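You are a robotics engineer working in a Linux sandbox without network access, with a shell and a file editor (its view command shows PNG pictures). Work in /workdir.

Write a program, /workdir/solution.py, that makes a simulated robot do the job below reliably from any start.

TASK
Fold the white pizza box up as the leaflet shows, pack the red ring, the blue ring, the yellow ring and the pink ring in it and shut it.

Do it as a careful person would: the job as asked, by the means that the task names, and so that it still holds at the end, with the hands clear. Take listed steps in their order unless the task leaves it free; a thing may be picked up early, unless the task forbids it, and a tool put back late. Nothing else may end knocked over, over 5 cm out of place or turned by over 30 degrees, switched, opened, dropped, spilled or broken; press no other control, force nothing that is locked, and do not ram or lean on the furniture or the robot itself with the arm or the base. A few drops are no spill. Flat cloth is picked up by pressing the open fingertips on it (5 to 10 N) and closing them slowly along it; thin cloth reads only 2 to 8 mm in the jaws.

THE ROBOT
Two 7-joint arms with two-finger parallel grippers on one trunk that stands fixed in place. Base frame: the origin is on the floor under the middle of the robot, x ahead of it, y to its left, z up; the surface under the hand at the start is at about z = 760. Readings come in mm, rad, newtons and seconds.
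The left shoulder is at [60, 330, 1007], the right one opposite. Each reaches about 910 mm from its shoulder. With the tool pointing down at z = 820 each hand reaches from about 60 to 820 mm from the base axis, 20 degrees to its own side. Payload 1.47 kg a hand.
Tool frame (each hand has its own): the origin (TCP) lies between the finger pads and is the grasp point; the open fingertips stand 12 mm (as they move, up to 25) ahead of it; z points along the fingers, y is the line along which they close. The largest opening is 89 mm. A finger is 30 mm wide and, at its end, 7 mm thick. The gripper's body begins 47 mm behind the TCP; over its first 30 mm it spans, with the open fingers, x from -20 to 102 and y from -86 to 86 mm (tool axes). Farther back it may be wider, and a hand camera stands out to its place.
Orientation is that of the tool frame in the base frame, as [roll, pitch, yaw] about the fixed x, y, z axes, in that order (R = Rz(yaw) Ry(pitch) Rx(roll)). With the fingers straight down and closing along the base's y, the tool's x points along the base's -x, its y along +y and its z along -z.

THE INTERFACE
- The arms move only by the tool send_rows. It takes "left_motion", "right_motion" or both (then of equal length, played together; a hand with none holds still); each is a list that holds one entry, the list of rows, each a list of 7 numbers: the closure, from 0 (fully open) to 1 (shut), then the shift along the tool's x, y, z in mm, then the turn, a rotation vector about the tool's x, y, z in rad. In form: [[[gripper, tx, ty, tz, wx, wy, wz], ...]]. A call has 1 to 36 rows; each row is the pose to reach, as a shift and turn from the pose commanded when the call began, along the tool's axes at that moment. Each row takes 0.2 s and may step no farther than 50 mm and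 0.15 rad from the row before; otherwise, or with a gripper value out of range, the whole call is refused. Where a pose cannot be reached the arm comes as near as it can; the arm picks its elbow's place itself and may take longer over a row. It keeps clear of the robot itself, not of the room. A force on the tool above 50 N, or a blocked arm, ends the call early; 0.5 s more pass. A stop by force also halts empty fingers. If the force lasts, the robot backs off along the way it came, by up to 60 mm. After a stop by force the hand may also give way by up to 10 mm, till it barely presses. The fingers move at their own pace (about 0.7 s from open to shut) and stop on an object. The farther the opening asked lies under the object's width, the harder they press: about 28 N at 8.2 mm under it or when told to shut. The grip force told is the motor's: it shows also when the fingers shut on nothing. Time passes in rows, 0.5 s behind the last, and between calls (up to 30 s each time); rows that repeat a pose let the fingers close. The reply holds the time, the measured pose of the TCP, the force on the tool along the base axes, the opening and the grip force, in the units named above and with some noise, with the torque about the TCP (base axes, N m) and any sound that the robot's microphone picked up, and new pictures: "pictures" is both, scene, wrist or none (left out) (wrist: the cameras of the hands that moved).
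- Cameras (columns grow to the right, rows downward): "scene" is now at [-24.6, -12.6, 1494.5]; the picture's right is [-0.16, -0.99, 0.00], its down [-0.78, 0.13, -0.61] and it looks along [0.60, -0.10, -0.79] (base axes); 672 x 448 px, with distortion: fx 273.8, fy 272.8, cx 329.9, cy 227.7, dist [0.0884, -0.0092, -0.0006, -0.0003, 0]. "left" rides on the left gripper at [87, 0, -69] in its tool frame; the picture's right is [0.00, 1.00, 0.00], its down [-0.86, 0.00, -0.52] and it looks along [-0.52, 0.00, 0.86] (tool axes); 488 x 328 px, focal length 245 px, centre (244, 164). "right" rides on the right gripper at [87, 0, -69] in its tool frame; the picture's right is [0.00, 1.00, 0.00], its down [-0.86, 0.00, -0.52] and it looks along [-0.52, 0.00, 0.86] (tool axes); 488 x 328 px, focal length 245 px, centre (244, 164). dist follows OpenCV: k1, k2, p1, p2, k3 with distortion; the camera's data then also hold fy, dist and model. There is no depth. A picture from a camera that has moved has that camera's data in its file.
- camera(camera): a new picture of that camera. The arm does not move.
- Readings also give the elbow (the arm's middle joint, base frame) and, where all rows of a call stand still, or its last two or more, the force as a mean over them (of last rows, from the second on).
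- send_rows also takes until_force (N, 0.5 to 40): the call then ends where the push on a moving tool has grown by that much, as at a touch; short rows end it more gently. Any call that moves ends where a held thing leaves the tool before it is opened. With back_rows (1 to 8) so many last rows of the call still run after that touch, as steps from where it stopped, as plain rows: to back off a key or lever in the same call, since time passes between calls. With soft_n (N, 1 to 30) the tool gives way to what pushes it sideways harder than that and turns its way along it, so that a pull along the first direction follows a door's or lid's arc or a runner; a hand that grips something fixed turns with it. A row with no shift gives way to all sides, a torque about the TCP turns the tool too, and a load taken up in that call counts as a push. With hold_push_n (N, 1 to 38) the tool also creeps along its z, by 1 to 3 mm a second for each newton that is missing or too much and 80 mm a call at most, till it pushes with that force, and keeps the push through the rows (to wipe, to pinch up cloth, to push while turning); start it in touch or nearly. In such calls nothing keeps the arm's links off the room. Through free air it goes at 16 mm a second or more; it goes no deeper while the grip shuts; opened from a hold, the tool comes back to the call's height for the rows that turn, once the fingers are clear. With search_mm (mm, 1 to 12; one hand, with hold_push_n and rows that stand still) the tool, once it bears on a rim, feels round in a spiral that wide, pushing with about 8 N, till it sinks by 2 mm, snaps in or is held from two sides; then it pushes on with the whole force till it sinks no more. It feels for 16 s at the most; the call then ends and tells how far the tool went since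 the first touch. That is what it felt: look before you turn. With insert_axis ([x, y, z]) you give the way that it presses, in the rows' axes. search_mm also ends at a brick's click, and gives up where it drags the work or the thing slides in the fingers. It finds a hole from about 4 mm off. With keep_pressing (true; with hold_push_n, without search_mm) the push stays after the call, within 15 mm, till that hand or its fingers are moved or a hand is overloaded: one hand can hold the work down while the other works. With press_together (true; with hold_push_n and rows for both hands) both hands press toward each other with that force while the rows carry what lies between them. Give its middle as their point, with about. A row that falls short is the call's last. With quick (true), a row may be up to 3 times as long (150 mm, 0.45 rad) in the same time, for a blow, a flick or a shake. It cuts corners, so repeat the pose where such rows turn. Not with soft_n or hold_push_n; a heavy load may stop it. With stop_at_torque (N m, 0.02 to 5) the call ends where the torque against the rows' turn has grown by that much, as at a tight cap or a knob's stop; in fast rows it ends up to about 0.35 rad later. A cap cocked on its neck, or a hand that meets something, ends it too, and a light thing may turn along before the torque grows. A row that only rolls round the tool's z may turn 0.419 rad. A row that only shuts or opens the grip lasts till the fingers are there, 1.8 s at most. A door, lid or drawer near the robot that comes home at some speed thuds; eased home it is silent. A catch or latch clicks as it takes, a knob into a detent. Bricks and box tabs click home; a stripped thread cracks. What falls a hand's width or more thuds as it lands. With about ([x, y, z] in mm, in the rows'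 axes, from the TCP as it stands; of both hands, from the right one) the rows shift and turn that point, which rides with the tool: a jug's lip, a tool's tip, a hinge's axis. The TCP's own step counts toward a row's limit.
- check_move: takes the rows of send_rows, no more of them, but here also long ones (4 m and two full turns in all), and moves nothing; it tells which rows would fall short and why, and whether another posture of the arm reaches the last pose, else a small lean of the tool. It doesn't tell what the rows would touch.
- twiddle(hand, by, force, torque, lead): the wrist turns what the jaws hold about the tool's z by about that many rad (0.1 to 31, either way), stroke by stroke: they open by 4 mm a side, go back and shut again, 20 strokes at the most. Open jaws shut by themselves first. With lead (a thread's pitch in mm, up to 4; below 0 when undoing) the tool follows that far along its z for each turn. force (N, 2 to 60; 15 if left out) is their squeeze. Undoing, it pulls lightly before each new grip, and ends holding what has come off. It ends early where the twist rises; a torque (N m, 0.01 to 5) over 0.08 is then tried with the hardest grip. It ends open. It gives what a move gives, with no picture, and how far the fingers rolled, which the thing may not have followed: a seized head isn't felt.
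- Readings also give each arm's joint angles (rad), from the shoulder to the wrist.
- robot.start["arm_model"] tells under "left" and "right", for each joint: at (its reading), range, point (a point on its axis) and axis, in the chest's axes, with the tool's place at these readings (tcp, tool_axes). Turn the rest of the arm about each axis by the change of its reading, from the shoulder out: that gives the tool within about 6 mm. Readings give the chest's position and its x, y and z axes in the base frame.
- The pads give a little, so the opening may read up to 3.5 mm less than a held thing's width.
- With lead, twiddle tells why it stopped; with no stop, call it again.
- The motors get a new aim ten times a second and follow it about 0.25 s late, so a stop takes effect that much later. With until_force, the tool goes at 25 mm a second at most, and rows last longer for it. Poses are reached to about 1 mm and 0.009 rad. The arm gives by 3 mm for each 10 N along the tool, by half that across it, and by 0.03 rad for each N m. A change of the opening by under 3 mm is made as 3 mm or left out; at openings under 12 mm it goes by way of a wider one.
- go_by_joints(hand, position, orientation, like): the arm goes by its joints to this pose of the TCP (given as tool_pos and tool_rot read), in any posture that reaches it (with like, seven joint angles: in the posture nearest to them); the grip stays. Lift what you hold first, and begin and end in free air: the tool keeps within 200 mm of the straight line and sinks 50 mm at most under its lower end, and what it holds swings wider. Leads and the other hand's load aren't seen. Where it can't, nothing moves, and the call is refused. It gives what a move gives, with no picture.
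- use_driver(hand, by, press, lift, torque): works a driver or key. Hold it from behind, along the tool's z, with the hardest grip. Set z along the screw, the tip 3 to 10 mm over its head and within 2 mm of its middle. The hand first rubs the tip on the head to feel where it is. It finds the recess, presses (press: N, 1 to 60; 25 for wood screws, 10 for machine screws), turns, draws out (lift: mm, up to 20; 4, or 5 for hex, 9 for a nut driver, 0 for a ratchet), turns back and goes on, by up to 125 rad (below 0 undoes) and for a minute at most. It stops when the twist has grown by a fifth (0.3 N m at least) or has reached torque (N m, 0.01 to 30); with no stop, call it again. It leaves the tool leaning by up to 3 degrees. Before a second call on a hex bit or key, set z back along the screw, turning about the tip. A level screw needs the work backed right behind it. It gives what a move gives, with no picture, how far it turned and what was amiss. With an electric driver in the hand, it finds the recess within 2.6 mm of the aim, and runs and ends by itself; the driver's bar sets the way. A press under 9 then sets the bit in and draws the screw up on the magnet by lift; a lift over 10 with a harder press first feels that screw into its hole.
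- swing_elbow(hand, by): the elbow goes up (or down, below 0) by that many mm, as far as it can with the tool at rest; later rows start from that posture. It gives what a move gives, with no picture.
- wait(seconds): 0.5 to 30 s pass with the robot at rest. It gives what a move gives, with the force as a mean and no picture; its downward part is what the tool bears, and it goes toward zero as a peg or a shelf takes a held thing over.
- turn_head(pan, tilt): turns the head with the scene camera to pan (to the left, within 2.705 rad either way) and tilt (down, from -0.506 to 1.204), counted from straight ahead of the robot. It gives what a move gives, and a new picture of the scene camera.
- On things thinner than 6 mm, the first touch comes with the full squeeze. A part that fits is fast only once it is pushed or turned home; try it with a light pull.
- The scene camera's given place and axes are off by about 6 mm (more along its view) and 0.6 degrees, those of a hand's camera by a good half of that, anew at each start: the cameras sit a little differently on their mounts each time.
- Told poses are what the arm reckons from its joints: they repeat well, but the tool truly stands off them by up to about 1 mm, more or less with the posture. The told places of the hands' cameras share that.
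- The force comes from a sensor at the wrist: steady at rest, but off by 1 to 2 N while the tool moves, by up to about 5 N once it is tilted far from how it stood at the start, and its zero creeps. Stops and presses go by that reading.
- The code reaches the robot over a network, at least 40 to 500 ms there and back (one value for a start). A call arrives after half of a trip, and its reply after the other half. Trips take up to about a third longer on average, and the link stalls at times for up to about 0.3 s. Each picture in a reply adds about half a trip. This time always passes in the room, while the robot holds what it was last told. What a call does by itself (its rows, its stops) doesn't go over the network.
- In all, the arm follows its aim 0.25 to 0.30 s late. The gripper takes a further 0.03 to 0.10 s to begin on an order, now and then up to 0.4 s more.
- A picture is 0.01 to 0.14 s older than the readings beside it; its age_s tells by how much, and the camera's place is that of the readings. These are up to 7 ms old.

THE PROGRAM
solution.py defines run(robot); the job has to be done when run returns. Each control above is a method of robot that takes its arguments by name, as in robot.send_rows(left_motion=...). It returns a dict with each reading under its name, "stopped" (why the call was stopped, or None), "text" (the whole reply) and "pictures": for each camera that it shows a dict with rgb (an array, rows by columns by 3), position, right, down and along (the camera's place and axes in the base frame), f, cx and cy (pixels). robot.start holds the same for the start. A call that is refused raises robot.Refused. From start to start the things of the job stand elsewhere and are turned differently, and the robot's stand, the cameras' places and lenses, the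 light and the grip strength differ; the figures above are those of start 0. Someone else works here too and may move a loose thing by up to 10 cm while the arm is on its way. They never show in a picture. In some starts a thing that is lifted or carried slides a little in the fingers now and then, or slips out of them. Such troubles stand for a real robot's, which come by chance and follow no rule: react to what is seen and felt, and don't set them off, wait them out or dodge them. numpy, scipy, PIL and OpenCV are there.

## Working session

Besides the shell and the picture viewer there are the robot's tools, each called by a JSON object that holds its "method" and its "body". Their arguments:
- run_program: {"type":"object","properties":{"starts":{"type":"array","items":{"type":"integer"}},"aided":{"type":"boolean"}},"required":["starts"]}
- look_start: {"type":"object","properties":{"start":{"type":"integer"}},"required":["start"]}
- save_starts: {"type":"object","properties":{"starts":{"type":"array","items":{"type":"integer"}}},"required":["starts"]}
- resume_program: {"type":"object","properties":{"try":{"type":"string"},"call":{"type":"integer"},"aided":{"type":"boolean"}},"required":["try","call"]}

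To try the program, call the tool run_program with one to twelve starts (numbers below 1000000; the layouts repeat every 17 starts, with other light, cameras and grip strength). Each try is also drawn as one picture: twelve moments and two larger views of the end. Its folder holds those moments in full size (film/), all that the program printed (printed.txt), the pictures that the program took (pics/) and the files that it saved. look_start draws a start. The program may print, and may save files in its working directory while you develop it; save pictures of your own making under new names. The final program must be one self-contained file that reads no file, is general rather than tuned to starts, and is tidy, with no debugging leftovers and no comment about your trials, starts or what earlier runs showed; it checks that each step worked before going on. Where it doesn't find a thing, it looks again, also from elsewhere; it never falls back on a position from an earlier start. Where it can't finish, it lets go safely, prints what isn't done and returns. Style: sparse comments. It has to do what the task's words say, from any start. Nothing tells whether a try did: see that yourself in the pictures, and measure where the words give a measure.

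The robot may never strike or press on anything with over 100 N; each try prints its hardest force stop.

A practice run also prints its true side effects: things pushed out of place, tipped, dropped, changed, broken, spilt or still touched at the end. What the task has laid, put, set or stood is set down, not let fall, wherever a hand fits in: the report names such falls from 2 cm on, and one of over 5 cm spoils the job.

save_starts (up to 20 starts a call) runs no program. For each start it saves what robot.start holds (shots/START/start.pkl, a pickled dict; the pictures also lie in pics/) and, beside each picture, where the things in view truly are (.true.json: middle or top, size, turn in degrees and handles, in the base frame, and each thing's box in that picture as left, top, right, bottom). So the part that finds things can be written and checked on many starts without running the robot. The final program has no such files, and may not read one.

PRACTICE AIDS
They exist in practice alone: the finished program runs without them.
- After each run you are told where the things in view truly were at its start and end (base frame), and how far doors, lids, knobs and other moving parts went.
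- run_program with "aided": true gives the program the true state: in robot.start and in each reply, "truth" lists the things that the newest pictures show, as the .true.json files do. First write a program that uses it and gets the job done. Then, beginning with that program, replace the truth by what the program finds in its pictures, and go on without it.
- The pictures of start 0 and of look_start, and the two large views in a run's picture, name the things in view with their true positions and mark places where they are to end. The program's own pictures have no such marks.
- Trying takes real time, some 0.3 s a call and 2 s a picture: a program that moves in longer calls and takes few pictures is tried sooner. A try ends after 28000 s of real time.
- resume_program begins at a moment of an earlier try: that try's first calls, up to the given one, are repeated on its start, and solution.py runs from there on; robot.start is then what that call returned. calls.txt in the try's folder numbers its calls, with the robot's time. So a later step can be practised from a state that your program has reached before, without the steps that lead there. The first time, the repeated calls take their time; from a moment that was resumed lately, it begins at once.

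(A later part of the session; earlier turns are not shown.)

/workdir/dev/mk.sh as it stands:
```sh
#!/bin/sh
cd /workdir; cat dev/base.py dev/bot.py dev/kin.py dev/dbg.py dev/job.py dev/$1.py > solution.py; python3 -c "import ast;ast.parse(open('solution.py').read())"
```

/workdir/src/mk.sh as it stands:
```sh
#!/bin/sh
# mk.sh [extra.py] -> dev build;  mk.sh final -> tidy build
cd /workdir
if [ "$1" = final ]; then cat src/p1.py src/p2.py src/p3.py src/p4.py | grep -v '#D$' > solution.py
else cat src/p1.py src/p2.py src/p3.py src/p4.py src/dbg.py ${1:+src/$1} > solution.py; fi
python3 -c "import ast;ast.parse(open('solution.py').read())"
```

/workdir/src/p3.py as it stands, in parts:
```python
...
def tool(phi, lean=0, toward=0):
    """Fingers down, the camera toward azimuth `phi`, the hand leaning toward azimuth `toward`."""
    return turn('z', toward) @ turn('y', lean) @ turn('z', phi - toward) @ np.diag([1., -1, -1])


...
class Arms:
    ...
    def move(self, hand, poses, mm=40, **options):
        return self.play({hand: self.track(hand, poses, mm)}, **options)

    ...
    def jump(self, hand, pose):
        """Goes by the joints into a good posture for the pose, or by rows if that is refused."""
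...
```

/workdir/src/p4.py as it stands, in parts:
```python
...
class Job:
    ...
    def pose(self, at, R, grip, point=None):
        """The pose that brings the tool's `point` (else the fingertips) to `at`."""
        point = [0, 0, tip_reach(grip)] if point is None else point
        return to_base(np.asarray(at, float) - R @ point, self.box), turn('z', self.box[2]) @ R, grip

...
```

```bash
cd /workdir && sed -n 1,300p src/p4.py
```

```text
# ---- The job ----

FRONT = ['front wall', 'ridge', 'inner wall']
BACK = ['back wall', 'lid']
WINGS = ['near wing', 'far wing']
WALLS = ['near wall', 'far wall']
ABOVE = tool(0, 25, 180)


def square(u, v_low, v_high):
    corners = np.array([(-u, v_low, 0), (u, v_low, 0), (u, v_high, 0), (-u, v_high, 0)])
    return np.vstack([np.linspace(a, b, 25) for a, b in zip(corners, np.roll(corners, -1, 0))])


def circle(middle):
    return middle + 20 * np.c_[(*sin_cos(np.arange(0, 360, 15)), np.zeros(24))]


def room(middle, phi, reach, obstacles):
    """How far the obstacle points stay off a ring and the fingers on it, whose backs are `reach` from its middle."""
    x, y, _ = np.abs((obstacles - middle) @ turn('z', phi)).T
    return np.minimum(np.maximum(x - 16, y - reach), np.hypot(x, y) - 18).min()


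class Job:
    def __init__(self, robot):
        self.robot, self.arms = robot, Arms(robot)
        self.box, self.angles, self.mounts, self.pressing = np.array([550., 55, 0]), {}, {}, {}
        self.anchors, self.snags = list(PANELS), []

    # Poses and readings in the box frame.

    def pose(self, at, R, grip, point=None):
        """The pose that brings the tool's `point` (else the fingertips) to `at`."""
        point = [0, 0, tip_reach(grip)] if point is None else point
        return to_base(np.asarray(at, float) - R @ point, self.box), turn('z', self.box[2]) @ R, grip

    def where(self, hand, point=TIP):
        return to_box(self.arms.place(hand) + self.arms.axes(hand) @ point, self.box)

    def force(self, hand):
        return self.arms.force(hand) @ turn('z', self.box[2])

    def rise(self, hand, w):
        self.arms.move(hand, [(self.arms.aim[hand][0] + UP * max(0, w - self.where(hand)[2]), None, None)])

    def back_away(self, hand):
        p, R, _ = self.arms.aim[hand]
        self.arms.move(hand, [(p - 80 * R[:, 2], None, None)], 20)

    def touch(self, hand, pose, force=2):
        if not self.arms.move(hand, [pose], 1.5, until_force=force):
            raise Trouble('no surface was felt where one was expected')

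    # Looking.

    def view(self, camera, reply=None):
        pic = (reply or self.arms.call('camera', camera=camera))['pictures'][camera]
        blockers = [sphere for hand in SIDE if hand != camera for sphere in self.arms.bulk(hand)]
        return View(camera, remounted(pic, self.mounts.get(camera, np.zeros(6))), blockers)

    def locate(self, hand):
        """Finds the box again from where the hand is, else from higher up. Returns the view."""
        for _ in range(3):
            view = self.view(hand)
            for span in (0, 20, 120):
                guess = view.search(self.box, self.angles, self.anchors, span, span / 5) if span else self.box
                box, _, sure = fit([view], guess, self.angles, self.anchors)
                if sure:
                    self.box = box
                    return view
            self.rise(hand, self.where(hand)[2] + 45)
        raise Trouble('the box is not to be seen')

    def look(self, hand, v):
        self.arms.move(hand, [self.pose([0, v, 110], tool(90 * SIDE[hand]), 1)])
        return self.locate(hand)

    def measure(self, view, name, flaps=None):
        self.angles[name] = view.crease(self.box, self.angles, name, flaps or [name])
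        log('   angle', name, self.angles[name], INFO['line'], view.T.get(name, {}).get('now'))  #D
        return self.angles[name]

    def find_blank(self):
        arms, start = self.arms, self.robot.start
        self.box = self.view('scene', start).search(self.box, {}, PANELS, 160, 12)
        first = self.view('left', start)
        for span in (24, 160, 160):
            arms.jump('left', self.pose([0, 130, 170], tool(90), 0))
            views = [self.view('left')]
            arms.jump('right', self.pose([-30, -190, 170], ABOVE, 0))
            arms.move('left', [self.pose([-30, 70, 170], ABOVE, 0)])
            views += [self.view('right'), self.view('left')]
            self.box = views[-1].search(self.box, {}, PANELS, span, span / 8)
            for chosen in ([*views, first], views):
                box, mounts, sure = fit(chosen, self.box, {}, PANELS, calibrate=True)
                log('calibration', box, mounts, sure, INFO['hits'], INFO['seen'])  #D
                if sure:
                    self.box, self.mounts = box, mounts
                    return
        raise Trouble('the flat box is not to be seen')

    # Holding the box down.

    def hold(self, hand, at, R, push=30, slant=0.5):
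        """Pins the box with the shut fingers. The slant toward the shoulder offsets the arm's own skid."""
        u, v, w = at
        self.arms.move(hand, [self.pose([u, v, 75], R, 1), self.pose([u, v, w + 10], R, 1)])
        self.touch(hand, self.pose([u, v, w - 8], R, 1), 3)
        if abs(self.where(hand)[2] - w) > 8:
            raise Trouble('the holding finger came down on something else')
        p, R, _ = self.arms.aim[hand]
        self.pressing[hand] = unit(slant * unit((shoulder(hand) - p) * [1, 1, 0]) - UP)
        self.arms.move(hand, [(p, R, 1)] * 8, hold_push_n=push, keep_pressing=True, insert_axis=(R.T @ self.pressing[hand]).tolist())
        log('hold', self.where(hand), self.force(hand))  #D

    def let_go(self, hand, w=80):
        if hand in self.pressing:
            back = self.arms.aim[hand][0] - 48 * self.pressing.pop(hand)
            self.arms.move(hand, [(back, None, None)] * 2, 10)
            self.arms.sync(hand)
        self.rise(hand, w)

    # Folding. Card springs back by about 40 %, so each crease is folded well past its angle and kept there a while.

    def pull_near(self, by):
        """Draws the blank toward the robot by its far edge, with both fingers of the left hand."""
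        point = np.array([-15.3, 0, tip_reach(0.3)])

        def at(u, w):
            return self.pose([u, 36, w], tool(0, 12, 180), 0.3, point)

        self.arms.move('left', [at(135, 60), at(135, 7)])
        self.touch('left', at(135, -8))
        table = self.where('left', point)[2]
        self.arms.move('left', [at(128, table), at(124 - by, table)], 6)
        self.arms.move('left', [at(130 - by, table + 3), at(130 - by, 70)])
        self.box[:2] = to_base([-by, 0, 0], self.box)[:2]

    def lift_flap(self, hand, hinge, out, length, phi, push, grip=0.2, first=27, bow=0, bent=False):
        """Presses a pad against a flat flap's edge and carries the edge up to `first` by friction.

        Two strokes before the last only loosen and crease the flap, so that its edge lies ever farther up the pad.
        Returns the pad's pose by radius and height, and by the flap's angle."""
        arms, out = self.arms, np.array([*out, 0.])
        R = tool(phi, 3.5 if grip < 0.3 else 5.5, azimuth(out))
        point = pad(R, grip, out)

        def at(r, w):
            return self.pose(np.array([*hinge, w]) + out * r, R, grip, point)

        def arc(a):
            s, c = sin_cos(a)
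            if a > 90:
                return at((length - bow - 12) * c + 1.3 * s, 1.3 + (length - bow - 12) * s - 1.3 * c)
            bite = (depth + 2 * min(a / 24, 1)) * np.interp(a, [50, 80], [1, 0])
            r = length - bow * min(a / 24, 1)
            below = np.interp(a, [50, 85], [0.15 * length, 12]) if creased else 0
            return at((r - bite) * c + 1.3 * s, table - sink * bite / (depth + 2) + max(0, (r - 0.3 * bite) * s - below))

        def stroke(top):
            arms.move(hand, [arc(0)] * 2 + [arc(a) for a in steps(0, top, 3.5)])
            log('up', depth, sink, self.where(hand, point), self.force(hand))  #D
            return self.force(hand) @ out > 2

        def start_over(top):
            w, r = length * np.array(sin_cos(top))
            arms.move(hand, [at(r - 2, 0.8 * w), at(length, 0.5 * w), at(length + 6, 0.4 * w), at(length + 6, table + 1)], 6)
            arms.move(hand, [at(length + 4, table - 0.5), arc(0)], 3)

        arms.move(hand, [at(length + 6, 65), at(length + 6, 14)])
        self.touch(hand, at(length + 6, -8))
        table = self.where(hand, point)[2]
        if table > 1.1:
            # The finger has met something beside the flap, and nudges it off with its back.
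            log('nudge', table)  #D
            arms.move(hand, [at(length + 6, 16), at(length - 2, 16), at(length - 2, 5), at(length + 11, 5), at(length + 6, 5)], 5)
            self.touch(hand, at(length + 6, -8))
            table = self.where(hand, point)[2]
        depth, sink, creased = push / 1.6, 1.5, bent
        arms.move(hand, [at(length + 4, table - 0.5), arc(0)], 3)
        for _ in range(5):
            log('in', table, self.where(hand, point), self.force(hand))  #D
            if not creased:
                depth += np.clip((push - self.force(hand) @ out) / 1.6, -3, 4)
                sink += np.clip((3.5 - self.force(hand)[2]) / 2, -1, 2.5)
                stroke(7)
                start_over(7)
            held = stroke(first)
            if bent or (held and creased):
                return at, arc
            creased = creased or held
            start_over(first)
        raise Trouble('a flap would not lift')

    def fold_flap(self, name, hinge, length, over, least, view_from, phi=90, grip=0.2, dwell=8):
        arms = self.arms
        for _ in range(3):
            at, arc = self.lift_flap('left', hinge, PANELS[name][2], length, phi, 9, grip, bent=self.angles.get(name, 0) > 15)
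            arms.move('left', [arc(a) for a in [*steps(27, 60, 5), *steps(60, over, 8)]])
            log('over', self.force('left'))  #D
            if dwell:
                arms.call('wait', seconds=dwell)
            arms.move('left', [arc(a) for a in steps(over, 70 if dwell else 40, 12)] + [at(0.4 * length + 8 if dwell else length + 4, 65)])
            self.angles[name] = least + 10
            self.anchors = [p for p in self.anchors if name not in (p, PANELS[p][0])]
            if self.measure(self.look('left', view_from), name) >= least:
                return
        raise Trouble(f'the {name} would not stay up')

    def fold_ears(self, hand, sv):
        """Sweeps the shut fingers round behind each ear, sinking as they go so that the wall stays up."""
        def behind(su, a, w):
            s, c = sin_cos(a)
            along, normal = np.array([-su * s, sv * c, 0]), np.array([su * c, sv * s, 0])
            R = tool(90 * sv, 12 * max(0, -c) + 3 * max(0, s), azimuth(normal))
            corner = TIP + [-15.3, -np.sign(su * R[0, 1]) * 5.5 * np.clip(c / 0.3, -1, 1), 0]
            return self.pose(np.array([su * 76.5, sv * 73.3, w]) + 44 * along + 1.3 * normal, R, 1, corner)

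        todo = {f'{side} {"back" if sv > 0 else "front"} ear': su for side, su in (('far', 1), ('near', -1))}
        for _ in range(3):
            for name, su in todo.items():
                self.arms.move(hand, [behind(su, -40, 70), behind(su, -40, 30)])
                self.arms.move(hand, [behind(su, a, np.interp(a, [60, 152], [30, 11])) for a in steps(-40, 152, 11)])
                self.arms.call('wait', seconds=4)
                self.arms.move(hand, [behind(su, a, 11) for a in steps(152, 70, 15)] + [behind(su, 70, 75)])
                self.angles[name] = 88
            view = self.look(hand, 130 * sv)
            if min(self.measure(view, wall) for wall in WALLS) < 70:
                raise Trouble('a side wall came down again')
            todo = {name: su for name, su in todo.items() if self.measure(view, name) < 70}
            if not todo:
                return
        raise Trouble(f'the {" and the ".join(todo)} would not stay in')

    def fold_sides(self):
        if self.box[0] > 535:
            self.pull_near(min(70, self.box[0] - 515))
        R = tool(0, 25, -90)
        self.arms.move_both([self.pose([0, 130, 110], tool(90), 1)], [self.pose([0, -110, 110], R, 1)])
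        self.locate('left')
        self.hold('right', (0, -45, CARD), R)
        self.locate('left')
        self.fold_flap('near wall', (-76.5, 40), 47.7, 157, 75, 130)
        self.fold_flap('far wall', (76.5, 40), 47.7, 162, 75, 130)

    def fold_corners(self):
        self.fold_ears('left', 1)
        self.let_go('right')
        R = tool(0, 30, 90)
        self.arms.move_both([self.pose([0, 100, 90], R, 1)], [self.pose([0, -130, 110], tool(-90), 1)])
        self.hold('left', (0, 25, CARD), R)
        self.anchors = FRONT
        self.locate('right')
        self.fold_ears('right', -1)

    def crease_front(self):
        at, arc = self.lift_flap('right', (0, -76.5), (0, -1), 101, 0, 7, first=33, bow=2)
        self.arms.move('right', [arc(a) for a in steps(33, 90, 5)])
        self.arms.move('right', [at(101 * c + 1.3, 101 * s - 13.7) for s, c in map(sin_cos, steps(90, 35, 10))] + [at(95, 120)])
        peek(self, 'creased')  #D

    def over_front(self, v, w, lean, gap):
        """The open right hand over the front wall, with the tip of its inner pad at (v, w)."""
        R = tool(0, lean, -90)
        return self.pose([30, v, w], R, grip_for(gap), pad(R, grip_for(gap), [0, 1, 0]))

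    def raise_front(self):
        """One finger tips the inner wall over the ears; the other comes to rest outside the front wall."""
        arms = self.arms
        arms.move('right', [self.over_front(-180, 110, 5, 50), self.over_front(-180, 48, 10, 50)])
        arms.move('right', [self.over_front(-83.5 - 80 * sin_cos(a)[1], 1.3 + 80 * sin_cos(a)[0], np.interp(a, [35, 90], [10, 35]), 50)
                            for a in steps(35, 90, 8)])
        arms.move('right', [self.over_front(-72, 76, 35, 40), self.over_front(-65, 64, 35, 28)], 4)

    def roll_front(self):
        """Creases the ridge first, leaving the wall slack so that the ears slip under it, then takes the inner wall down."""
        self.arms.move('right', [self.over_front(-65, w, 30, 23) for w in (55, 35)], 3)
        self.arms.call('wait', seconds=8)
        st(self, 'ridge')  #D
        self.arms.move('right', [self.over_front(-58, 30, 20, 21), self.over_front(-54, 8, 0, 24)], 3)

    def seat_tabs(self):
        """Pinches the double wall and rocks the hand, so that the tabs slide to their slots; then draws them down."""
        arms = self.arms

        def astride(width, w, grip, tilt=0):
            return self.pose([30, width / 2 - 78, w], turn('y', tilt) @ tool(0), grip)

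        for rocked in range(12):
            st(self, 'rock')  #D
            width, w = arms.opening('right'), self.where('right')[2]
            if arms.clicks or width < 4:
                return
            if width < 12 and w < 7:
                arms.move('right', [astride(width, w, grip_for(15))] * 2 + [astride(width, 16, grip_for(15))] + [astride(width, 16, 1)] * 3)
                w = 16
            w = w - min(6 + rocked / 3, 9) if width < 12 else min(w + 1.5, 12)
            arms.move('right', [astride(max(9, width - 5), w, 1, tilt) for tilt in (3, 6, 3, 0, -3, -6, -3, 0)])
```

```bash
cd /workdir && sed -n 300,600p src/p4.py; cat src/x1.py
```

```text
            arms.move('right', [astride(max(9, width - 5), w, 1, tilt) for tilt in (3, 6, 3, 0, -3, -6, -3, 0)])

    def lock_front(self):
        arms = self.arms
        self.crease_front()
        self.raise_front()
        self.roll_front()
        arms.move('right', [self.pose([30, -68, 10], tool(0), 1)] * 4)
        self.seat_tabs()
        self.let_go('left')
        for push in (28, 38):
            if not arms.clicks:
                self.hold('left', (-45, -71, 53), tool(78, 30, 155), push, 0.3)
                self.seat_tabs()
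                self.let_go('left')
        arms.move('right', [self.over_front(-55, 10, 0, 23)] * 2 + [self.over_front(-55, 45, 20, 25)], 8)
        self.rise('right', 80)
        if not arms.clicks:
            raise Trouble('the tabs did not click home')
        arms.move('left', [self.pose([0, 260, 110], tool(90), 1)])
        self.angles.update({'front wall': 90, 'ridge': 80, 'inner wall': 100, 'near wall': 89, 'far wall': 89})

    def fold_lid_flaps(self):
        R = tool(0, 19, -100)
        self.anchors = [*BACK, *WINGS, 'tuck']
        self.locate('left')
        self.arms.move('right', [self.pose([0, 100, 90], R, 1)])
        self.hold('right', (0, 140, CARD), R)
        self.locate('left')
        self.fold_flap('near wing', (-70.5, 222), 40.5, 157, 84, 260)
        self.fold_flap('far wing', (70.5, 222), 40.5, 164, 84, 260)
        self.anchors += WINGS
        self.fold_flap('tuck', (20, 267), 38, 110, 35, 260, phi=0, grip=0.5, dwell=0)
        self.let_go('right')

    def behind_lid(self, a):
        """The shut fingers on the outer face of the lid, which stands at `a` from the table."""
        s, c = sin_cos(a)
        hinge, r = ([76.5, 1.3], 170) if a <= 90 else ([76.5, 49], np.interp(a, [90, 130], [122, 95]))
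        v, w = hinge + r * np.array([c, s]) + 1.3 * np.array([s, -c])
        return self.on_lid(a, v, w)

    def on_lid(self, a, v, w):
        R = tool(0, np.interp(a, [90, 170], [45, 30]), 90)
        return self.pose([0, v, w], R, 1, TIP + [0, np.interp(a, [120, 150], [-5.5, 5.5]) * np.sign(R[1, 1]), 0])

    def lift_by_wing(self):
        """Lifts the lid far enough for a finger to get under it. Returns whether the wing stayed in the grip."""
        arms, start = self.arms, self.angles.get('back wall', 0)

        def at(a, grip, back=0):
            R = turn('x', a + 8 * min(1, a / 15)) @ tool(90, 35, 90)
            return self.pose(turn('x', a) @ [-71.5, 135, 15] + [0, 76.5, 1.3], R, grip, [0, 0, 25 + back])

        arms.move('left', [self.pose([-71.5, 250, 90 + 2 * start], tool(90, 35, 90), 0.6), at(start, 0.6, 35), at(start, 0.6)])
        arms.move('left', [at(start, 1)] * 4)
        arms.move('left', [at(a, 1) for a in steps(start, 52, 5)])
        held = arms.opening('left') > 1.5
        log('raised', arms.opening('left'), self.force('left'))  #D
        arms.call('wait', seconds=2)
        arms.move('left', [at(a, 1) for a in steps(52, 27, 6)])
        arms.move('left', [at(27, 0.6)] * 3 + [at(27, 0.6, 50)])
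        return held

    def get_behind_lid(self):
        R = tool(0, 45, 90)
        self.arms.move('left', [self.pose([-40, 300, 150], tool(45, 30, 90), 1), self.pose([0, 310, 70], R, 1),
                                self.pose([0, 290, 25], R, 1), self.behind_lid(7)])

    def raise_lid(self):
        arms = self.arms
        self.anchors = [*WALLS, 'front wall', 'ridge']
        for _ in range(3):
            self.hold('right', (20, 5, CARD), tool(0, 22, -90))
            if self.lift_by_wing():
                self.get_behind_lid()
                arms.move('left', [self.behind_lid(a) for a in steps(7, 90, 5)])
                arms.call('wait', seconds=3)
                arms.move('left', [self.behind_lid(a) for a in steps(90, 20, 8)])
                self.angles['back wall'] = 38
            self.let_go('right')
            if self.measure(self.look_into_box(), 'back wall', WINGS) >= 20:
                return
            self.back_away('left')
        raise Trouble('the lid stayed down')

    # Packing.

    def look_into_box(self):
        self.rise('right', 80)
        self.arms.move('right', [self.pose([-30, -10, 130], ABOVE, 1)])
        return self.locate('right')

    def rings_in(self, view, around, span):
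        found = {colour: view.ring(colour, around, span) for colour in RINGS}
        return {colour: p for colour, p in found.items() if p is not None}

    def packed_rings(self, strict):
        """Where rings lie in the box; if `strict`, only those that leave the wings and the tuck their way."""
        places = {colour: to_box(p, self.box) for colour, p in self.rings_in(self.look_into_box(), self.box, 60).items()}
        log('in box', places)  #D
        low, high = ([-48, -42], [48, 60]) if strict else (-62, 62)
        return {colour: p for colour, p in places.items() if np.all((low < p[:2]) & (p[:2] < high))}

    def find_ring(self, colour, rings):
        """Looks over the table from one place after another, noting in `rings` every ring that shows."""
        for u, v in ((30, -280), (-80, -260), (110, -220), (-120, -60), (110, -60), (0, -30)):
            self.rise('right', 80)
            self.arms.move('right', [self.pose([u, v, 190], tool(0, 12, 180), 1)])
            rings.update(self.rings_in(self.view('right'), to_base([0, -150, 0], self.box), 330))
            if colour in rings:
                return
        raise Trouble(f'the {colour} ring is not to be seen')

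    def grasp_axes(self, view, ring, others):
        """The way to turn the hand so that its fingers come down clear of everything, and not where they failed before."""
        obstacles = [to_base(square(76.5, -72, 74), self.box), *map(circle, others), *self.snags]
        if ring[2] < TABLE + 16 + BOARD:
            obstacles.append(view.board_beside(ring))
        obstacles = np.vstack(obstacles)
        return tool(max(sorted(range(-90, 90, 15), key=abs), key=lambda phi: min(6, room(ring, phi, 44, obstacles))))

    def holds_ring(self):
        return 12 < self.arms.opening('right') < 50 and self.arms.last['right_grasp_force'] > 5

    def pick(self, colour, rings):
        """Grips the ring where it is now seen. Returns whether that worked."""
        arms, ring, R = self.arms, rings[colour], tool(0)
        self.rise('right', 80)
        for height in (110, 60):
            arms.move('right', [(ring + UP * height, R, 0.3)])
            view = self.view('right')
            seen = self.rings_in(view, ring, 130)
            log(colour, height, seen.get(colour), TRUTH.get(colour + ' ring', {}).get('centre'))  #D
            rings.pop(colour, None)
            rings.update(seen)
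            if colour not in seen or np.linalg.norm((seen[colour] - ring)[:2]) > 15:
                return False
            ring = rings.pop(colour)
            R = self.grasp_axes(view, ring, rings.values())
        arms.move('right', [(ring + UP * 60, R, 0.3)])
        arms.move('right', [(ring + UP * h, R, 0.3) for h in [*steps(60, 14, 4), *steps(14, 1, 1.5)]], until_force=2)
        depth = ring[2] - TABLE - self.where('right', [0, 0, tip_reach(0.3)])[2]
        if depth > 3:
            arms.move('right', [(arms.aim['right'][0] + UP * (6 + max(0, depth - 17)), None, None)] * 2 + [(None, None, 1)] * 4)
        log('grip', azimuth(R[:, 0]), depth, self.where('right'), arms.opening('right'), arms.last['right_grasp_force'])  #D
        if not self.holds_ring():
            self.snags.append(ring + np.outer([-35, 35], R[:, 1]))
        return self.holds_ring()

    def free_spot(self, packed):
        """A place in the box, and a turn of the hand, with room for another ring and the fingers."""
        obstacles = np.vstack([square(73, -68, 71.5), *map(circle, packed)])
        grid = [(u, v, phi) for u in range(-40, 41, 5) for v in range(-35, 46, 5) for phi in (0, -45, 45, -90)]
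        spots = [(30, 30, -45), (-30, 30, -45), (30, -26, -45), (-30, -26, -45), *sorted(grid, key=lambda s: -np.hypot(*s[:2]))]
        return max(spots, key=lambda s: min(1, room([*s[:2], 0], s[2], 40, obstacles)))

    def carry(self, u, v, phi):
        arms = self.arms
        lifted = arms.aim['right'][0] + UP * (68 - self.where('right')[2]), None, None
        arms.move('right', [lifted, *(self.pose([u, v, w], tool(phi), 1) for w in (68, 28))], 30, carrying=True)
        if not self.holds_ring():
            raise Trouble('a ring slipped from the fingers')

    def set_down(self):
        """Lowers a held ring until it rests, and leaves it there."""
        arms = self.arms
        if self.holds_ring():
            arms.move('right', [(arms.aim['right'][0] - UP * (self.where('right')[2] + 3), None, None)], 2, until_force=2)
            log('set', self.where('right'), self.force('right'), arms.opening('right'))  #D
        if arms.aim['right'][2] == 1 and arms.opening('right') > 1.5:
            arms.move('right', [(None, None, grip_for(arms.opening('right') + 10))] * 2)
        self.rise('right', 80)

    def pack(self):
        rings, packed = {}, {}
        for attempt in range(24):
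            colour = next((c for c in RINGS if c not in packed), None)
            if colour is None:
                packed = self.packed_rings(attempt < 14)
                if len(packed) == len(RINGS):
                    return
                continue
            if colour not in rings:
                self.find_ring(colour, rings)
            try:
                if self.pick(colour, rings):
                    u, v, phi = self.free_spot(packed.values())
                    self.carry(u, v, phi)
                    self.set_down()
                    packed[colour] = np.array([u, v, 0])
                    continue
            except Trouble as trouble:
                log('TROUBLE', trouble)  #D
            self.set_down()
            if colour not in rings:
                packed = self.packed_rings(attempt < 14)
        raise Trouble('not all rings could be packed')

    # Shutting.

    def over_lid(self, a, lever):
        """The shut fingers on the closing lid, `lever` in front of the back wall."""
        s, c = sin_cos(a)
        return self.on_lid(a, 76.5 - lever + 1.3 * s, 49 - lever * s / c - 1.3 * c)

    def lower_lid(self):
        """The left hand brings the lid down while the right one turns the tuck in behind the front wall."""
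        arms = self.arms

        def face(v, w, lean=0):
            return self.pose([0, v, w], tool(-90, lean, -90), 1, TIP - [15.3, 0, 0])

        self.hold('right', (0, -70, 50), tool(0, 24, -90), push=22, slant=0.3)
        arms.move('left', [self.behind_lid(a) for a in [*steps(20, 90, 6), *steps(90, 130, 4)]])
        self.let_go('right', 70)
        arms.move('right', [face(-115, 90)])
        arms.move('left', [self.over_lid(a, 61) for a in steps(130, 153, 3)])
        self.angles.update({'back wall': 90, 'lid': 60})
        before = self.box
        self.locate('right')
        lever = 61 + to_box([*self.box[:2], 0], before)[1]
        log('lever', lever, self.force('left'))  #D
        arms.move('left', [self.over_lid(153, lever)], 3)
        arms.move('right', [face(-92, 90), face(-82, 78), face(-74, 68), face(-66, 62, 5), face(-58, 58, 10)], 3)
        peek(self, 'pushed', 'right')  #D
        arms.move('left', [self.over_lid(a, lever) for a in steps(153, 167, 1.5)])
        log('167', self.force('left'), self.force('right'))  #D
        arms.play({'left': [self.over_lid(a, lever) for a in np.linspace(168, 173, 6)],
                   'right': [face(v, 58, 10) for v in np.linspace(-59, -65, 6)]})
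        log('173', self.force('left'), self.force('right'))  #D
        peek(self, '173', 'right')  #D
        arms.move('right', [face(-78, 60, 10)], 4)
        arms.move('left', [self.over_lid(a, lever) for a in steps(173, 185, 2)])
        log('185', self.force('left'), self.where('left'))  #D
        arms.move('right', [face(-115, 90)])

    def press_lid(self):
        self.arms.move('right', [self.pose([0, -160, 130], tool(0), 1)])
        self.arms.move('left', [self.on_lid(180, -30, w) for w in (130, 75)])
        self.touch('left', self.on_lid(180, -30, 38), 10)

    def shut_lid(self):
        arms = self.arms
        self.lower_lid()
        for attempt in range(3):
            arms.move('left', [(arms.aim['left'][0] + step, None, None) for step in ([0, 8, 5], [0, 20, 60])], 8)
            arms.move('left', [self.pose([0, 260, 160], tool(0, 20, 90), 1)])
            self.angles.update({'back wall': 88, 'lid': 93, 'tuck': 85})
            view = self.look_into_box()
            shut = view.lid_is_shut(self.box)
            log('shut', shut, np.array(INFO['slit']))  #D
            if shut and all(view.crease(self.box, self.angles, wall, [wall]) > 80 for wall in WALLS):
                return
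            if attempt < 2 and len(self.rings_in(view, self.box, 60)) > 2:
                self.get_behind_lid()
                self.lower_lid()
            elif attempt < 2:
                self.press_lid()
        raise Trouble('the lid would not stay shut with its flaps inside')

    def clear_hands(self):
        arms = self.arms
        if self.holds_ring():
            self.set_down()
        for hand in ('right', 'left'):
            if arms.opening(hand) > 1.5:
                arms.move(hand, [(None, None, grip_for(min(88, arms.opening(hand) + 15)))] * 3)
            self.let_go(hand, 0)
            self.back_away(hand)


def run(robot):
    job = Job(robot)
    todo = [('find the blank', job.find_blank), ('fold the side walls', job.fold_sides), ('fold the ears', job.fold_corners),
            ('lock the front wall', job.lock_front), ('fold the wings and the tuck', job.fold_lid_flaps),
            ('raise the lid', job.raise_lid), ('pack the rings', job.pack), ('shut the lid', job.shut_lid)]
    todo = resume(job, todo)  #D
    try:
        while todo:
            log('==', todo[0][0], job.arms.last['t'], NCALL[0])  #D
            todo[0][1]()
            todo.pop(0)
    except (Trouble, robot.Refused) as trouble:
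        print(f'Gave up: {trouble}. Not done: {", ".join(name for name, _ in todo)}.')
        log('GAVE UP', trouble)  #D
    try:
        job.clear_hands()
    except (Trouble, robot.Refused) as trouble:
        print(f'The hands could not be taken clear: {trouble}.')
    peek(job, 'end')  #D
OFF = [4.2, 0.9, -0.1]
def fine(self, tag):
    T = truth(self.arms.call('camera', camera='right')); TRUTH.update(T)
    T.update(truth(self.arms.call('camera', camera='scene')))
    R = self.arms.axes('right'); g = grip_for(self.arms.opening('right'))
    log(tag, self.where('right', pad(R, g, [0, 1, 0]))[1:], self.force('right'), self.arms.opening('right'), [T.get(n, {}).get('now') for n in (*FRONT, *WALLS, 'near front ear', 'far front ear')])
def bad_roll(self):
    self.arms.move('right', [self.over_front(-55, 60, 35, 28), self.over_front(-52, 38, 30, 30)], 3); fine(self, 'bad')
    self.arms.move('right', [self.over_front(-54, 8, 0, 24)], 3); fine(self, 8)
def resume(job, todo):
    global FINE, CHEAT
    FINE = CHEAT = True
    seen_box(job); pressing(job, 'left'); job.box = job.box + OFF
    job.crease_front = lambda: None
    job.roll_front = lambda: bad_roll(job)
    job.angles.update({n: 87 for n in PANELS if 'ear' in n})
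    flap = job.fold_flap
    def twice(name, hinge, length, over, least, *a, **k):
        if name == 'far wing': flap(name, hinge, length, 140, 60, *a, **k)
        flap(name, hinge, length, over, least, *a, **k)
    job.fold_flap = twice
    return todo[3:6]
```

```bash
cd /workdir && python3 - <<'E'
import pickle,numpy as np,glob
np.set_printoptions(suppress=True,linewidth=200,precision=2)
def load(f):
    out=[]
    with open(f,'rb') as h:
        while True:
            try: out.append(pickle.load(h))
            except EOFError: break
    return out
for d in sorted(glob.glob('runs/038_*')):
    A=load(d+'/arms.pkl')
    e=np.array([a[2]['right_elbow'] for a in A])
    print(d,e[:,1].min(), A[e[:,1].argmin()][0])
A=load('runs/038_start27/arms.pkl')
for n,name,r in A:
    if 186<=n<=240: print(n,name,np.round(r['right_tool_pos']),np.round(np.degrees(r['right_tool_rot'])),r['right_elbow'],np.array(r['right_joint angles']),np.round(r['right_contact_force']))
E
grep -n -A60 "== pack" runs/038_start27/log.txt | cut -c1-200 | head -60
```

```text
runs/038_start1 -444.0 1
runs/038_start17 -379.0 1
runs/038_start2 -380.0 1
runs/038_start20 -369.0 224
runs/038_start23 -340.0 205
runs/038_start24 -307.9 9
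runs/038_start25 -375.9 185
runs/038_start26 -363.2 1
runs/038_start27 -425.9 203
runs/038_start29 -377.9 212
186 wait [534.  51. 785.] [-156.   -1.    0.] [211.2, -188.1, 1220.0] [ 0.81  0.6  -0.22  1.85  0.85  0.6  -0.07] [ 3.  5. 30.]
187 send_rows [534.  51. 785.] [-156.   -1.    0.] [211.2, -188.1, 1220.0] [ 0.81  0.6  -0.22  1.85  0.85  0.6  -0.07] [ 3.  4. 29.]
188 send_rows [534.  50. 785.] [-156.   -1.    0.] [211.2, -187.9, 1221.2] [ 0.81  0.6  -0.22  1.85  0.85  0.6  -0.07] [ 3.  4. 30.]
189 send_rows [534.  50. 785.] [-156.   -1.    1.] [211.2, -187.9, 1221.2] [ 0.81  0.6  -0.22  1.85  0.85  0.6  -0.06] [ 2.  3. 30.]
190 send_rows [534.  50. 785.] [-156.   -1.    1.] [211.2, -187.9, 1221.2] [ 0.81  0.6  -0.22  1.85  0.85  0.6  -0.07] [ 2.  3. 30.]
191 wait [534.  50. 785.] [-156.   -1.    1.] [211.2, -187.9, 1221.2] [ 0.81  0.6  -0.22  1.85  0.85  0.6  -0.07] [ 2.  3. 31.]
192 send_rows [534.  50. 785.] [-156.   -1.    1.] [211.2, -187.9, 1221.2] [ 0.81  0.6  -0.22  1.85  0.85  0.6  -0.06] [ 1.  2. 31.]
193 send_rows [541.  57. 802.] [-158.   -0.    1.] [209.9, -185.9, 1220.0] [ 0.83  0.6  -0.26  1.79  0.76  0.68  0.04] [-0.  0.  0.]
194 wait [541.  57. 803.] [-158.   -0.    1.] [209.9, -185.9, 1220.0] [ 0.83  0.6  -0.26  1.79  0.76  0.68  0.04] [-0.  0.  0.]
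195 send_rows [540.  57. 862.] [-158.   -0.    1.] [192.2, -201.8, 1241.0] [ 0.85  0.49 -0.3   1.78  0.67  0.78  0.13] [-0.  0. -0.]
196 send_rows [541.  57. 864.] [-158.   -0.    1.] [192.1, -202.8, 1241.8] [ 0.85  0.49 -0.3   1.77  0.67  0.79  0.14] [0. 0. 0.]
197 send_rows [475.  44. 913.] [-180.  -25.    1.] [102.0, -227.9, 1283.0] [ 1.49  0.23 -0.71  2.11 -0.29  0.57  1.02] [-0.  0. -0.]
199 send_rows [475.  44. 913.] [-180.  -25.    1.] [103.1, -228.2, 1283.1] [ 1.49  0.23 -0.71  2.11 -0.29  0.57  1.02] [-0.  0. -0.]
200 send_rows [ 543. -226.  975.] [-180.  -12.    1.] [101.0, -352.0, 1300.9] [ 1.29 -0.12 -1.03  2.15 -0.2   0.86  0.35] [-0.  1. -0.]
202 send_rows [ 544. -226.  974.] [-180.  -12.    1.] [101.0, -352.0, 1300.9] [ 1.29 -0.12 -1.03  2.15 -0.2   0.86  0.35] [-0.  0. -0.]
203 send_rows [ 430. -278.  898.] [-180.    0.    0.] [63.1, -425.9, 1289.0] [ 1.14 -0.4  -0.96  2.48 -0.4   0.94  0.45] [-0.  0.  0.]
205 send_rows [ 429. -278.  848.] [180.   0.   0.] [85.0, -393.0, 1296.8] [ 1.2  -0.26 -1.07  2.55 -0.33  0.75  0.39] [-0.  0. -0.]
207 send_rows [ 429. -278.  849.] [180.   0.   0.] [83.9, -393.1, 1297.0] [ 1.2  -0.26 -1.07  2.55 -0.33  0.75  0.39] [-0.  0.  0.]
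208 send_rows [ 428. -279.  792.] [180.   0.   0.] [116.2, -301.1, 1298.1] [ 1.38  0.07 -1.22  2.6   0.14  0.52  0.04] [0. 0. 0.]
209 send_rows [ 428. -278.  798.] [180.   0.   0.] [113.2, -316.9, 1300.1] [ 1.4   0.02 -1.25  2.6   0.03  0.54  0.11] [-1.  0.  0.]
210 send_rows [543.  85. 813.] [-180.   -0.  -44.] [177.9, -105.9, 1163.0] [ 1.23  0.88 -0.74  1.42  0.63  1.09  1.14] [-0.  0. -0.]
211 send_rows [543.  84. 788.] [-180.   -0.  -44.] [182.1, -102.0, 1153.9] [ 1.21  0.92 -0.72  1.43  0.65  1.04  1.13] [-0.  0.  0.]
212 send_rows [543.  84. 788.] [-180.   -0.  -44.] [182.1, -102.0, 1153.9] [ 1.21  0.92 -0.72  1.43  0.65  1.04  1.13] [-0.  0.  0.]
213 send_rows [543.  84. 865.] [-180.   -0.  -44.] [175.1, -119.0, 1182.1] [ 1.23  0.81 -0.76  1.38  0.56  1.18  1.17] [-0.  0. -0.]
214 send_rows [543.  85. 865.] [-180.   -0.  -44.] [175.1, -119.0, 1182.1] [ 1.22  0.81 -0.76  1.38  0.57  1.18  1.17] [-0.  0.  0.]
215 send_rows [ 476. -346.  897.] [-180.   -0.    0.] [86.0, -393.0, 1297.0] [ 1.17 -0.23 -1.18  2.35 -0.27  0.9   0.17] [-0.  0.  0.]
217 send_rows [ 476. -348.  848.] [-180.    0.   -0.] [117.0, -317.2, 1299.1] [ 1.3   0.06 -1.34  2.4   0.09  0.73 -0.11] [-0.  0. -0.]
219 send_rows [ 476. -346.  847.] [-180.    0.   -0.] [117.0, -317.2, 1299.1] [ 1.3   0.06 -1.34  2.4   0.09  0.73 -0.1 ] [-0.  0.  0.]
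220 send_rows [ 476. -346.  792.] [-180.    0.   -0.] [157.2, -257.0, 1279.0] [ 1.02  0.3  -1.04  2.42  0.46  0.62 -0.38] [-1.  0.  1.]
221 send_rows [ 476. -346.  798.] [-180.    0.    0.] [153.0, -261.0, 1281.0] [ 1.04  0.28 -1.06  2.42  0.43  0.63 -0.36] [-0.  0.  0.]
222 send_rows [ 476. -346.  865.] [-180.    0.    0.] [105.0, -355.0, 1299.9] [ 1.24 -0.09 -1.28  2.39 -0.11  0.79  0.04] [-0. -0.  0.]
223 send_rows [ 476. -347.  865.] [-180.    0.    0.] [104.9, -354.0, 1300.0] [ 1.25 -0.08 -1.28  2.38 -0.11  0.79  0.04] [-0.  0.  0.]
224 send_rows [474.  42. 912.] [180. -25.   0.] [102.0, -230.1, 1283.8] [ 1.49  0.22 -0.7   2.11 -0.32  0.57  1.06] [0. 0. 0.]
226 send_rows [473.  43. 912.] [-180.  -25.    1.] [102.0, -230.1, 1283.8] [ 1.49  0.22 -0.7   2.12 -0.33  0.56  1.06] [-0.  0. -0.]
227 send_rows [ 541. -226.  974.] [-180.  -12.    1.] [98.9, -354.1, 1301.0] [ 1.25 -0.13 -1.    2.16 -0.21  0.86  0.36] [-0.  0. -0.]
229 send_rows [ 542. -226.  975.] [-180.  -12.    1.] [98.7, -353.0, 1301.3] [ 1.25 -0.13 -0.99  2.16 -0.21  0.86  0.36] [-0.  0. -0.]
230 send_rows [ 443. -274.  898.] [-180.   -0.    0.] [72.1, -408.0, 1294.0] [ 1.15 -0.33 -0.97  2.44 -0.34  0.92  0.4 ] [-0.  0.  0.]
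232 send_rows [ 443. -276.  848.] [-180.   -0.    0.] [95.1, -370.1, 1299.8] [ 1.21 -0.17 -1.08  2.51 -0.22  0.72  0.3 ] [-0.  0.  0.]
234 send_rows [ 443. -274.  848.] [-180.   -0.    0.] [94.9, -368.9, 1300.1] [ 1.21 -0.17 -1.07  2.51 -0.22  0.72  0.3 ] [-0.  0.  0.]
235 send_rows [ 444. -275.  792.] [-180.   -0.    0.] [124.9, -283.9, 1293.8] [ 1.22  0.14 -1.05  2.54  0.24  0.54 -0.04] [-0.  1.  1.]
236 send_rows [ 443. -274.  798.] [180.  -0.   0.] [121.9, -291.9, 1296.0] [ 1.24  0.11 -1.08  2.54  0.18  0.55  0.01] [-0.  0.  0.]
237 send_rows [484.  83. 811.] [180.  -0. -44.] [142.9, -120.2, 1201.1] [ 1.35  0.72 -0.71  1.67  0.55  0.96  1.21] [-0.  0.  0.]
238 send_rows [485.  83. 788.] [180.  -0. -44.] [148.1, -114.1, 1191.9] [ 1.33  0.76 -0.68  1.68  0.57  0.92  1.2 ] [0. 0. 0.]
239 send_rows [485.  83. 788.] [180.  -0. -44.] [148.1, -114.1, 1191.9] [ 1.33  0.76 -0.68  1.68  0.57  0.92  1.2 ] [-0.  1.  0.]
240 send_rows [484.  82. 864.] [180.  -0. -44.] [138.0, -136.9, 1219.8] [ 1.36  0.64 -0.74  1.64  0.47  1.06  1.25] [-0.  0. -0.]
97:== pack the rings 476.4 198
98-   ELBOW 203 -425.9
99-red 110 [428.1, -277.7, 788.0] [427.0, -281.0, 780.0]
100-   ELBOW 205 -393.0
101-red 60 [427.1, -278.7, 788.0] [427.0, -281.0, 780.0]
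102-   ELBOW 207 -393.1
103-grip 0.0 16.8 [-90.6, -330.7, 13.1] 40.4 27.6
104-set [29.5, 30.6, 3.6] [-0.2, 0.2, 0.1] 40.4
105-   ELBOW 215 -393.0
106-blue 110 [477.1, -347.2, 788.0] [477.0, -350.0, 780.0]
107-blue 60 [477.6, -346.7, 788.0] [477.0, -350.0, 780.0]
108-grip 0.0 16.7 [-42.9, -399.1, 13.2] 0.0 21.0
109-  loc r True 86 86 [0.2, 0.2, 0.2] err [-0.4, 1.9, 0.2] at [514.2, 52.9, 0.7] 
110-in box {'red': [28.9, 34.1, 17.0]}
111-   ELBOW 230 -408.0
112-blue 110 [443.2, -275.1, 788.0] [442.0, -277.0, 780.0]
113-   ELBOW 232 -370.1
114-blue 60 [443.7, -274.6, 788.0] [442.0, -277.0, 780.0]
115-   ELBOW 234 -368.9
116-grip 0.0 16.6 [-75.0, -326.4, 12.9] 40.4 27.5
117-set [-29.1, 30.3, 3.5] [0.1, 0.4, 0.1] 40.4
118-yellow 110 [496.7, -227.6, 788.0] [496.0, -231.0, 780.0]
119-yellow 60 [497.2, -228.6, 788.0] [496.0, -231.0, 780.0]
120-grip 0.0 16.8 [-21.5, -281.2, 13.2] 40.0 27.2
121-set [30.9, -26.3, 4.0] [-0.1, 0.5, 0.4] 40.0
122-pink 110 [545.7, -297.1, 788.0] [546.0, -300.0, 780.0]
123-pink 60 [546.2, -296.6, 788.0] [546.0, -300.0, 780.0]
124-grip 0.0 16.9 [27.6, -350.3, 13.2] 40.0 27.3
125-set [-29.6, -25.7, 4.3] [0.0, 0.1, 0.2] 40.0
126-  loc r True 86 86 [0.2, 0.2, 0.2] err [-0.6, 2.2, 0.2] at [514.0, 53.3, 0.7] 
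127-in box {'red': [28.9, 34.1, 17.0], 'blue': [-29.6, 33.4, 17.0], 'yellow': [31.2, -22.9, 17.0], 'pink': [-30.3, -22.1, 17.0]}
128-== shut the lid 602.0 267
129-hold [-1.0, -69.8, 50.4] [-2.9, 1.0, 23.6]
130-ASTRAY right [-4.5, -3.5, -17.5] [-0.2, -0.4, -0.1]
131-  loc r True 34 40 [0.4, 0.5, 0.7] err [0.7, -1.8, 1.5] at [516.1, 46.5, 2.7] back wall=90 far back ear=90 far wing=87 inner wall=89 lid=61 near back ear=90 near wing=87 ridge=90 tuck=38 
132-lever 54.2 [-0.1, 0.6, 2.0]
133-   pushed lid=64 tuck=102  [-0.4, 1.8, -1.5] 
134-167 [0.2, 1.4, 5.8] [0.2, -2.1, -1.4]
135-173 [1.4, 0.1, 3.5] [0.1, 0.2, 0.0]
136-   173 back wall=87 lid=86 tuck=91  [-0.4, 1.8, -1.5] 
137-185 [-0.5, 0.2, 5.9] [0.3, 17.2, 49.6]
138-  loc r True 73 87 [0.2, 0.2, 0.2] err [-0.9, 1.6, -0.0] at [514.7, 50.2, 1.1] lid=95 tuck=85 
139-shut True [32.79999923706055, 183.5, 164.39999389648438]
140-   end  [0.9, -1.6, 0.0] {}
```

```bash
cd /workdir && python3 - <<'E'
s=open('src/p4.py').read()
old="""            self.arms.move('right', [self.pose([u, v, 190], tool(0, 12, 180), 1)])
            rings.update("""
new="""            overlook = self.pose([u, v, 190], tool(0, 12, 180), 1)
            self.arms.move('right', [overlook])
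            self.arms.jump('right', overlook)
            rings.update("""
assert old in s
open('src/p4.py','w').write(s.replace(old,new))
E
src/mk.sh && python3 dev/fake2.py 520 50 0 | tail -15; cat dev/sum.py; cat dev/last.sh
```

```text
== [520.0, 50.0, 0.0]
Gave up: no surface was felt where one was expected. Not done: lock the front wall, fold the wings and the tuck, raise the lid, pack the rings, shut the lid.
time 231 calls 81
import sys,re,glob
for d in sys.argv[1:]:
    L=open(d+'/log.txt').read().replace(', ',',').splitlines(); out=[]
    for l in L:
        w=l.split()
        if not w: continue
        nums=lambda: [float(x) for x in re.findall(r'-?\d+\.?\d*',l)]
        if w[0]=='==': out.append(f"\n  {w[1]} {w[3][:5] if len(w)>5 else ''} {float(w[-2]):.0f}s#{w[-1]}:")
        elif w[0]=='up': n=nums(); out.append(f"u{max(abs(n[-3]),abs(n[-2])):.0f}")
        elif w[0]=='in' and w[1]!='box' and float(w[1])>1: out.append('HIGH'+w[1])
        elif w[0]=='angle': out.append(f"{''.join(x[0] for x in w[1:-3])}={w[-3]}"+('' if w[-1]=='None' or abs(float(w[-1])-int(w[-3]))<4.5 else f'/{w[-1]}'))
        elif w[0]=='loc':
            m=re.search(r'err \[(.*?)\]',l); e=max(abs(float(x)) for x in m[1].split(',')) if m else 0
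            if e>2.9 or int(w[3])<0.7*int(w[4]): out.append(f"LOC{w[1]}({w[3]}/{w[4]} {m[1] if m else ''})")
        elif w[0]=='rock': n=nums(); out.append(f"r{n[6]:.0f}@{n[2]:.0f}")
        elif w[0]=='ridge': n=nums(); out.append(f"R{n[5]:.0f}N")
        elif w[0] in('lever','raised','shut'): out.append(w[0]+w[1])
        elif w[0] in('167','173','185'): n=nums(); out.append(f"{w[0]}:{n[3]:.0f}N")
        elif w[0]=='grip': out.append(f'g{w[1][:-2]}/{w[2]}/{w[-2]}')
        elif w[0] in('nudge','GAVE','TROUBLE','REFUSED','ELBOW','note','calibration') or l.startswith('in box'):
            if w[0]=='calibration': out.append('cal '+l[l.rindex('}')+2:])
            else: out.append('<'+' '.join(w)[:90].replace("stopped in row","row").replace("the arm was stopped: ","")+'>')
    print(d[5:],' '.join(out))
#!/bin/sh
cd /workdir; date; for d in $(ls -d runs/* | tail -${1:-1}); do echo "## $d $(tail -1 $d/calls.txt)"; sed 's/, /,/g; s/\.0,/,/g; s/\.0\]/]/g; s/  */ /g' $d/log.txt | cut -c1-200; done
```

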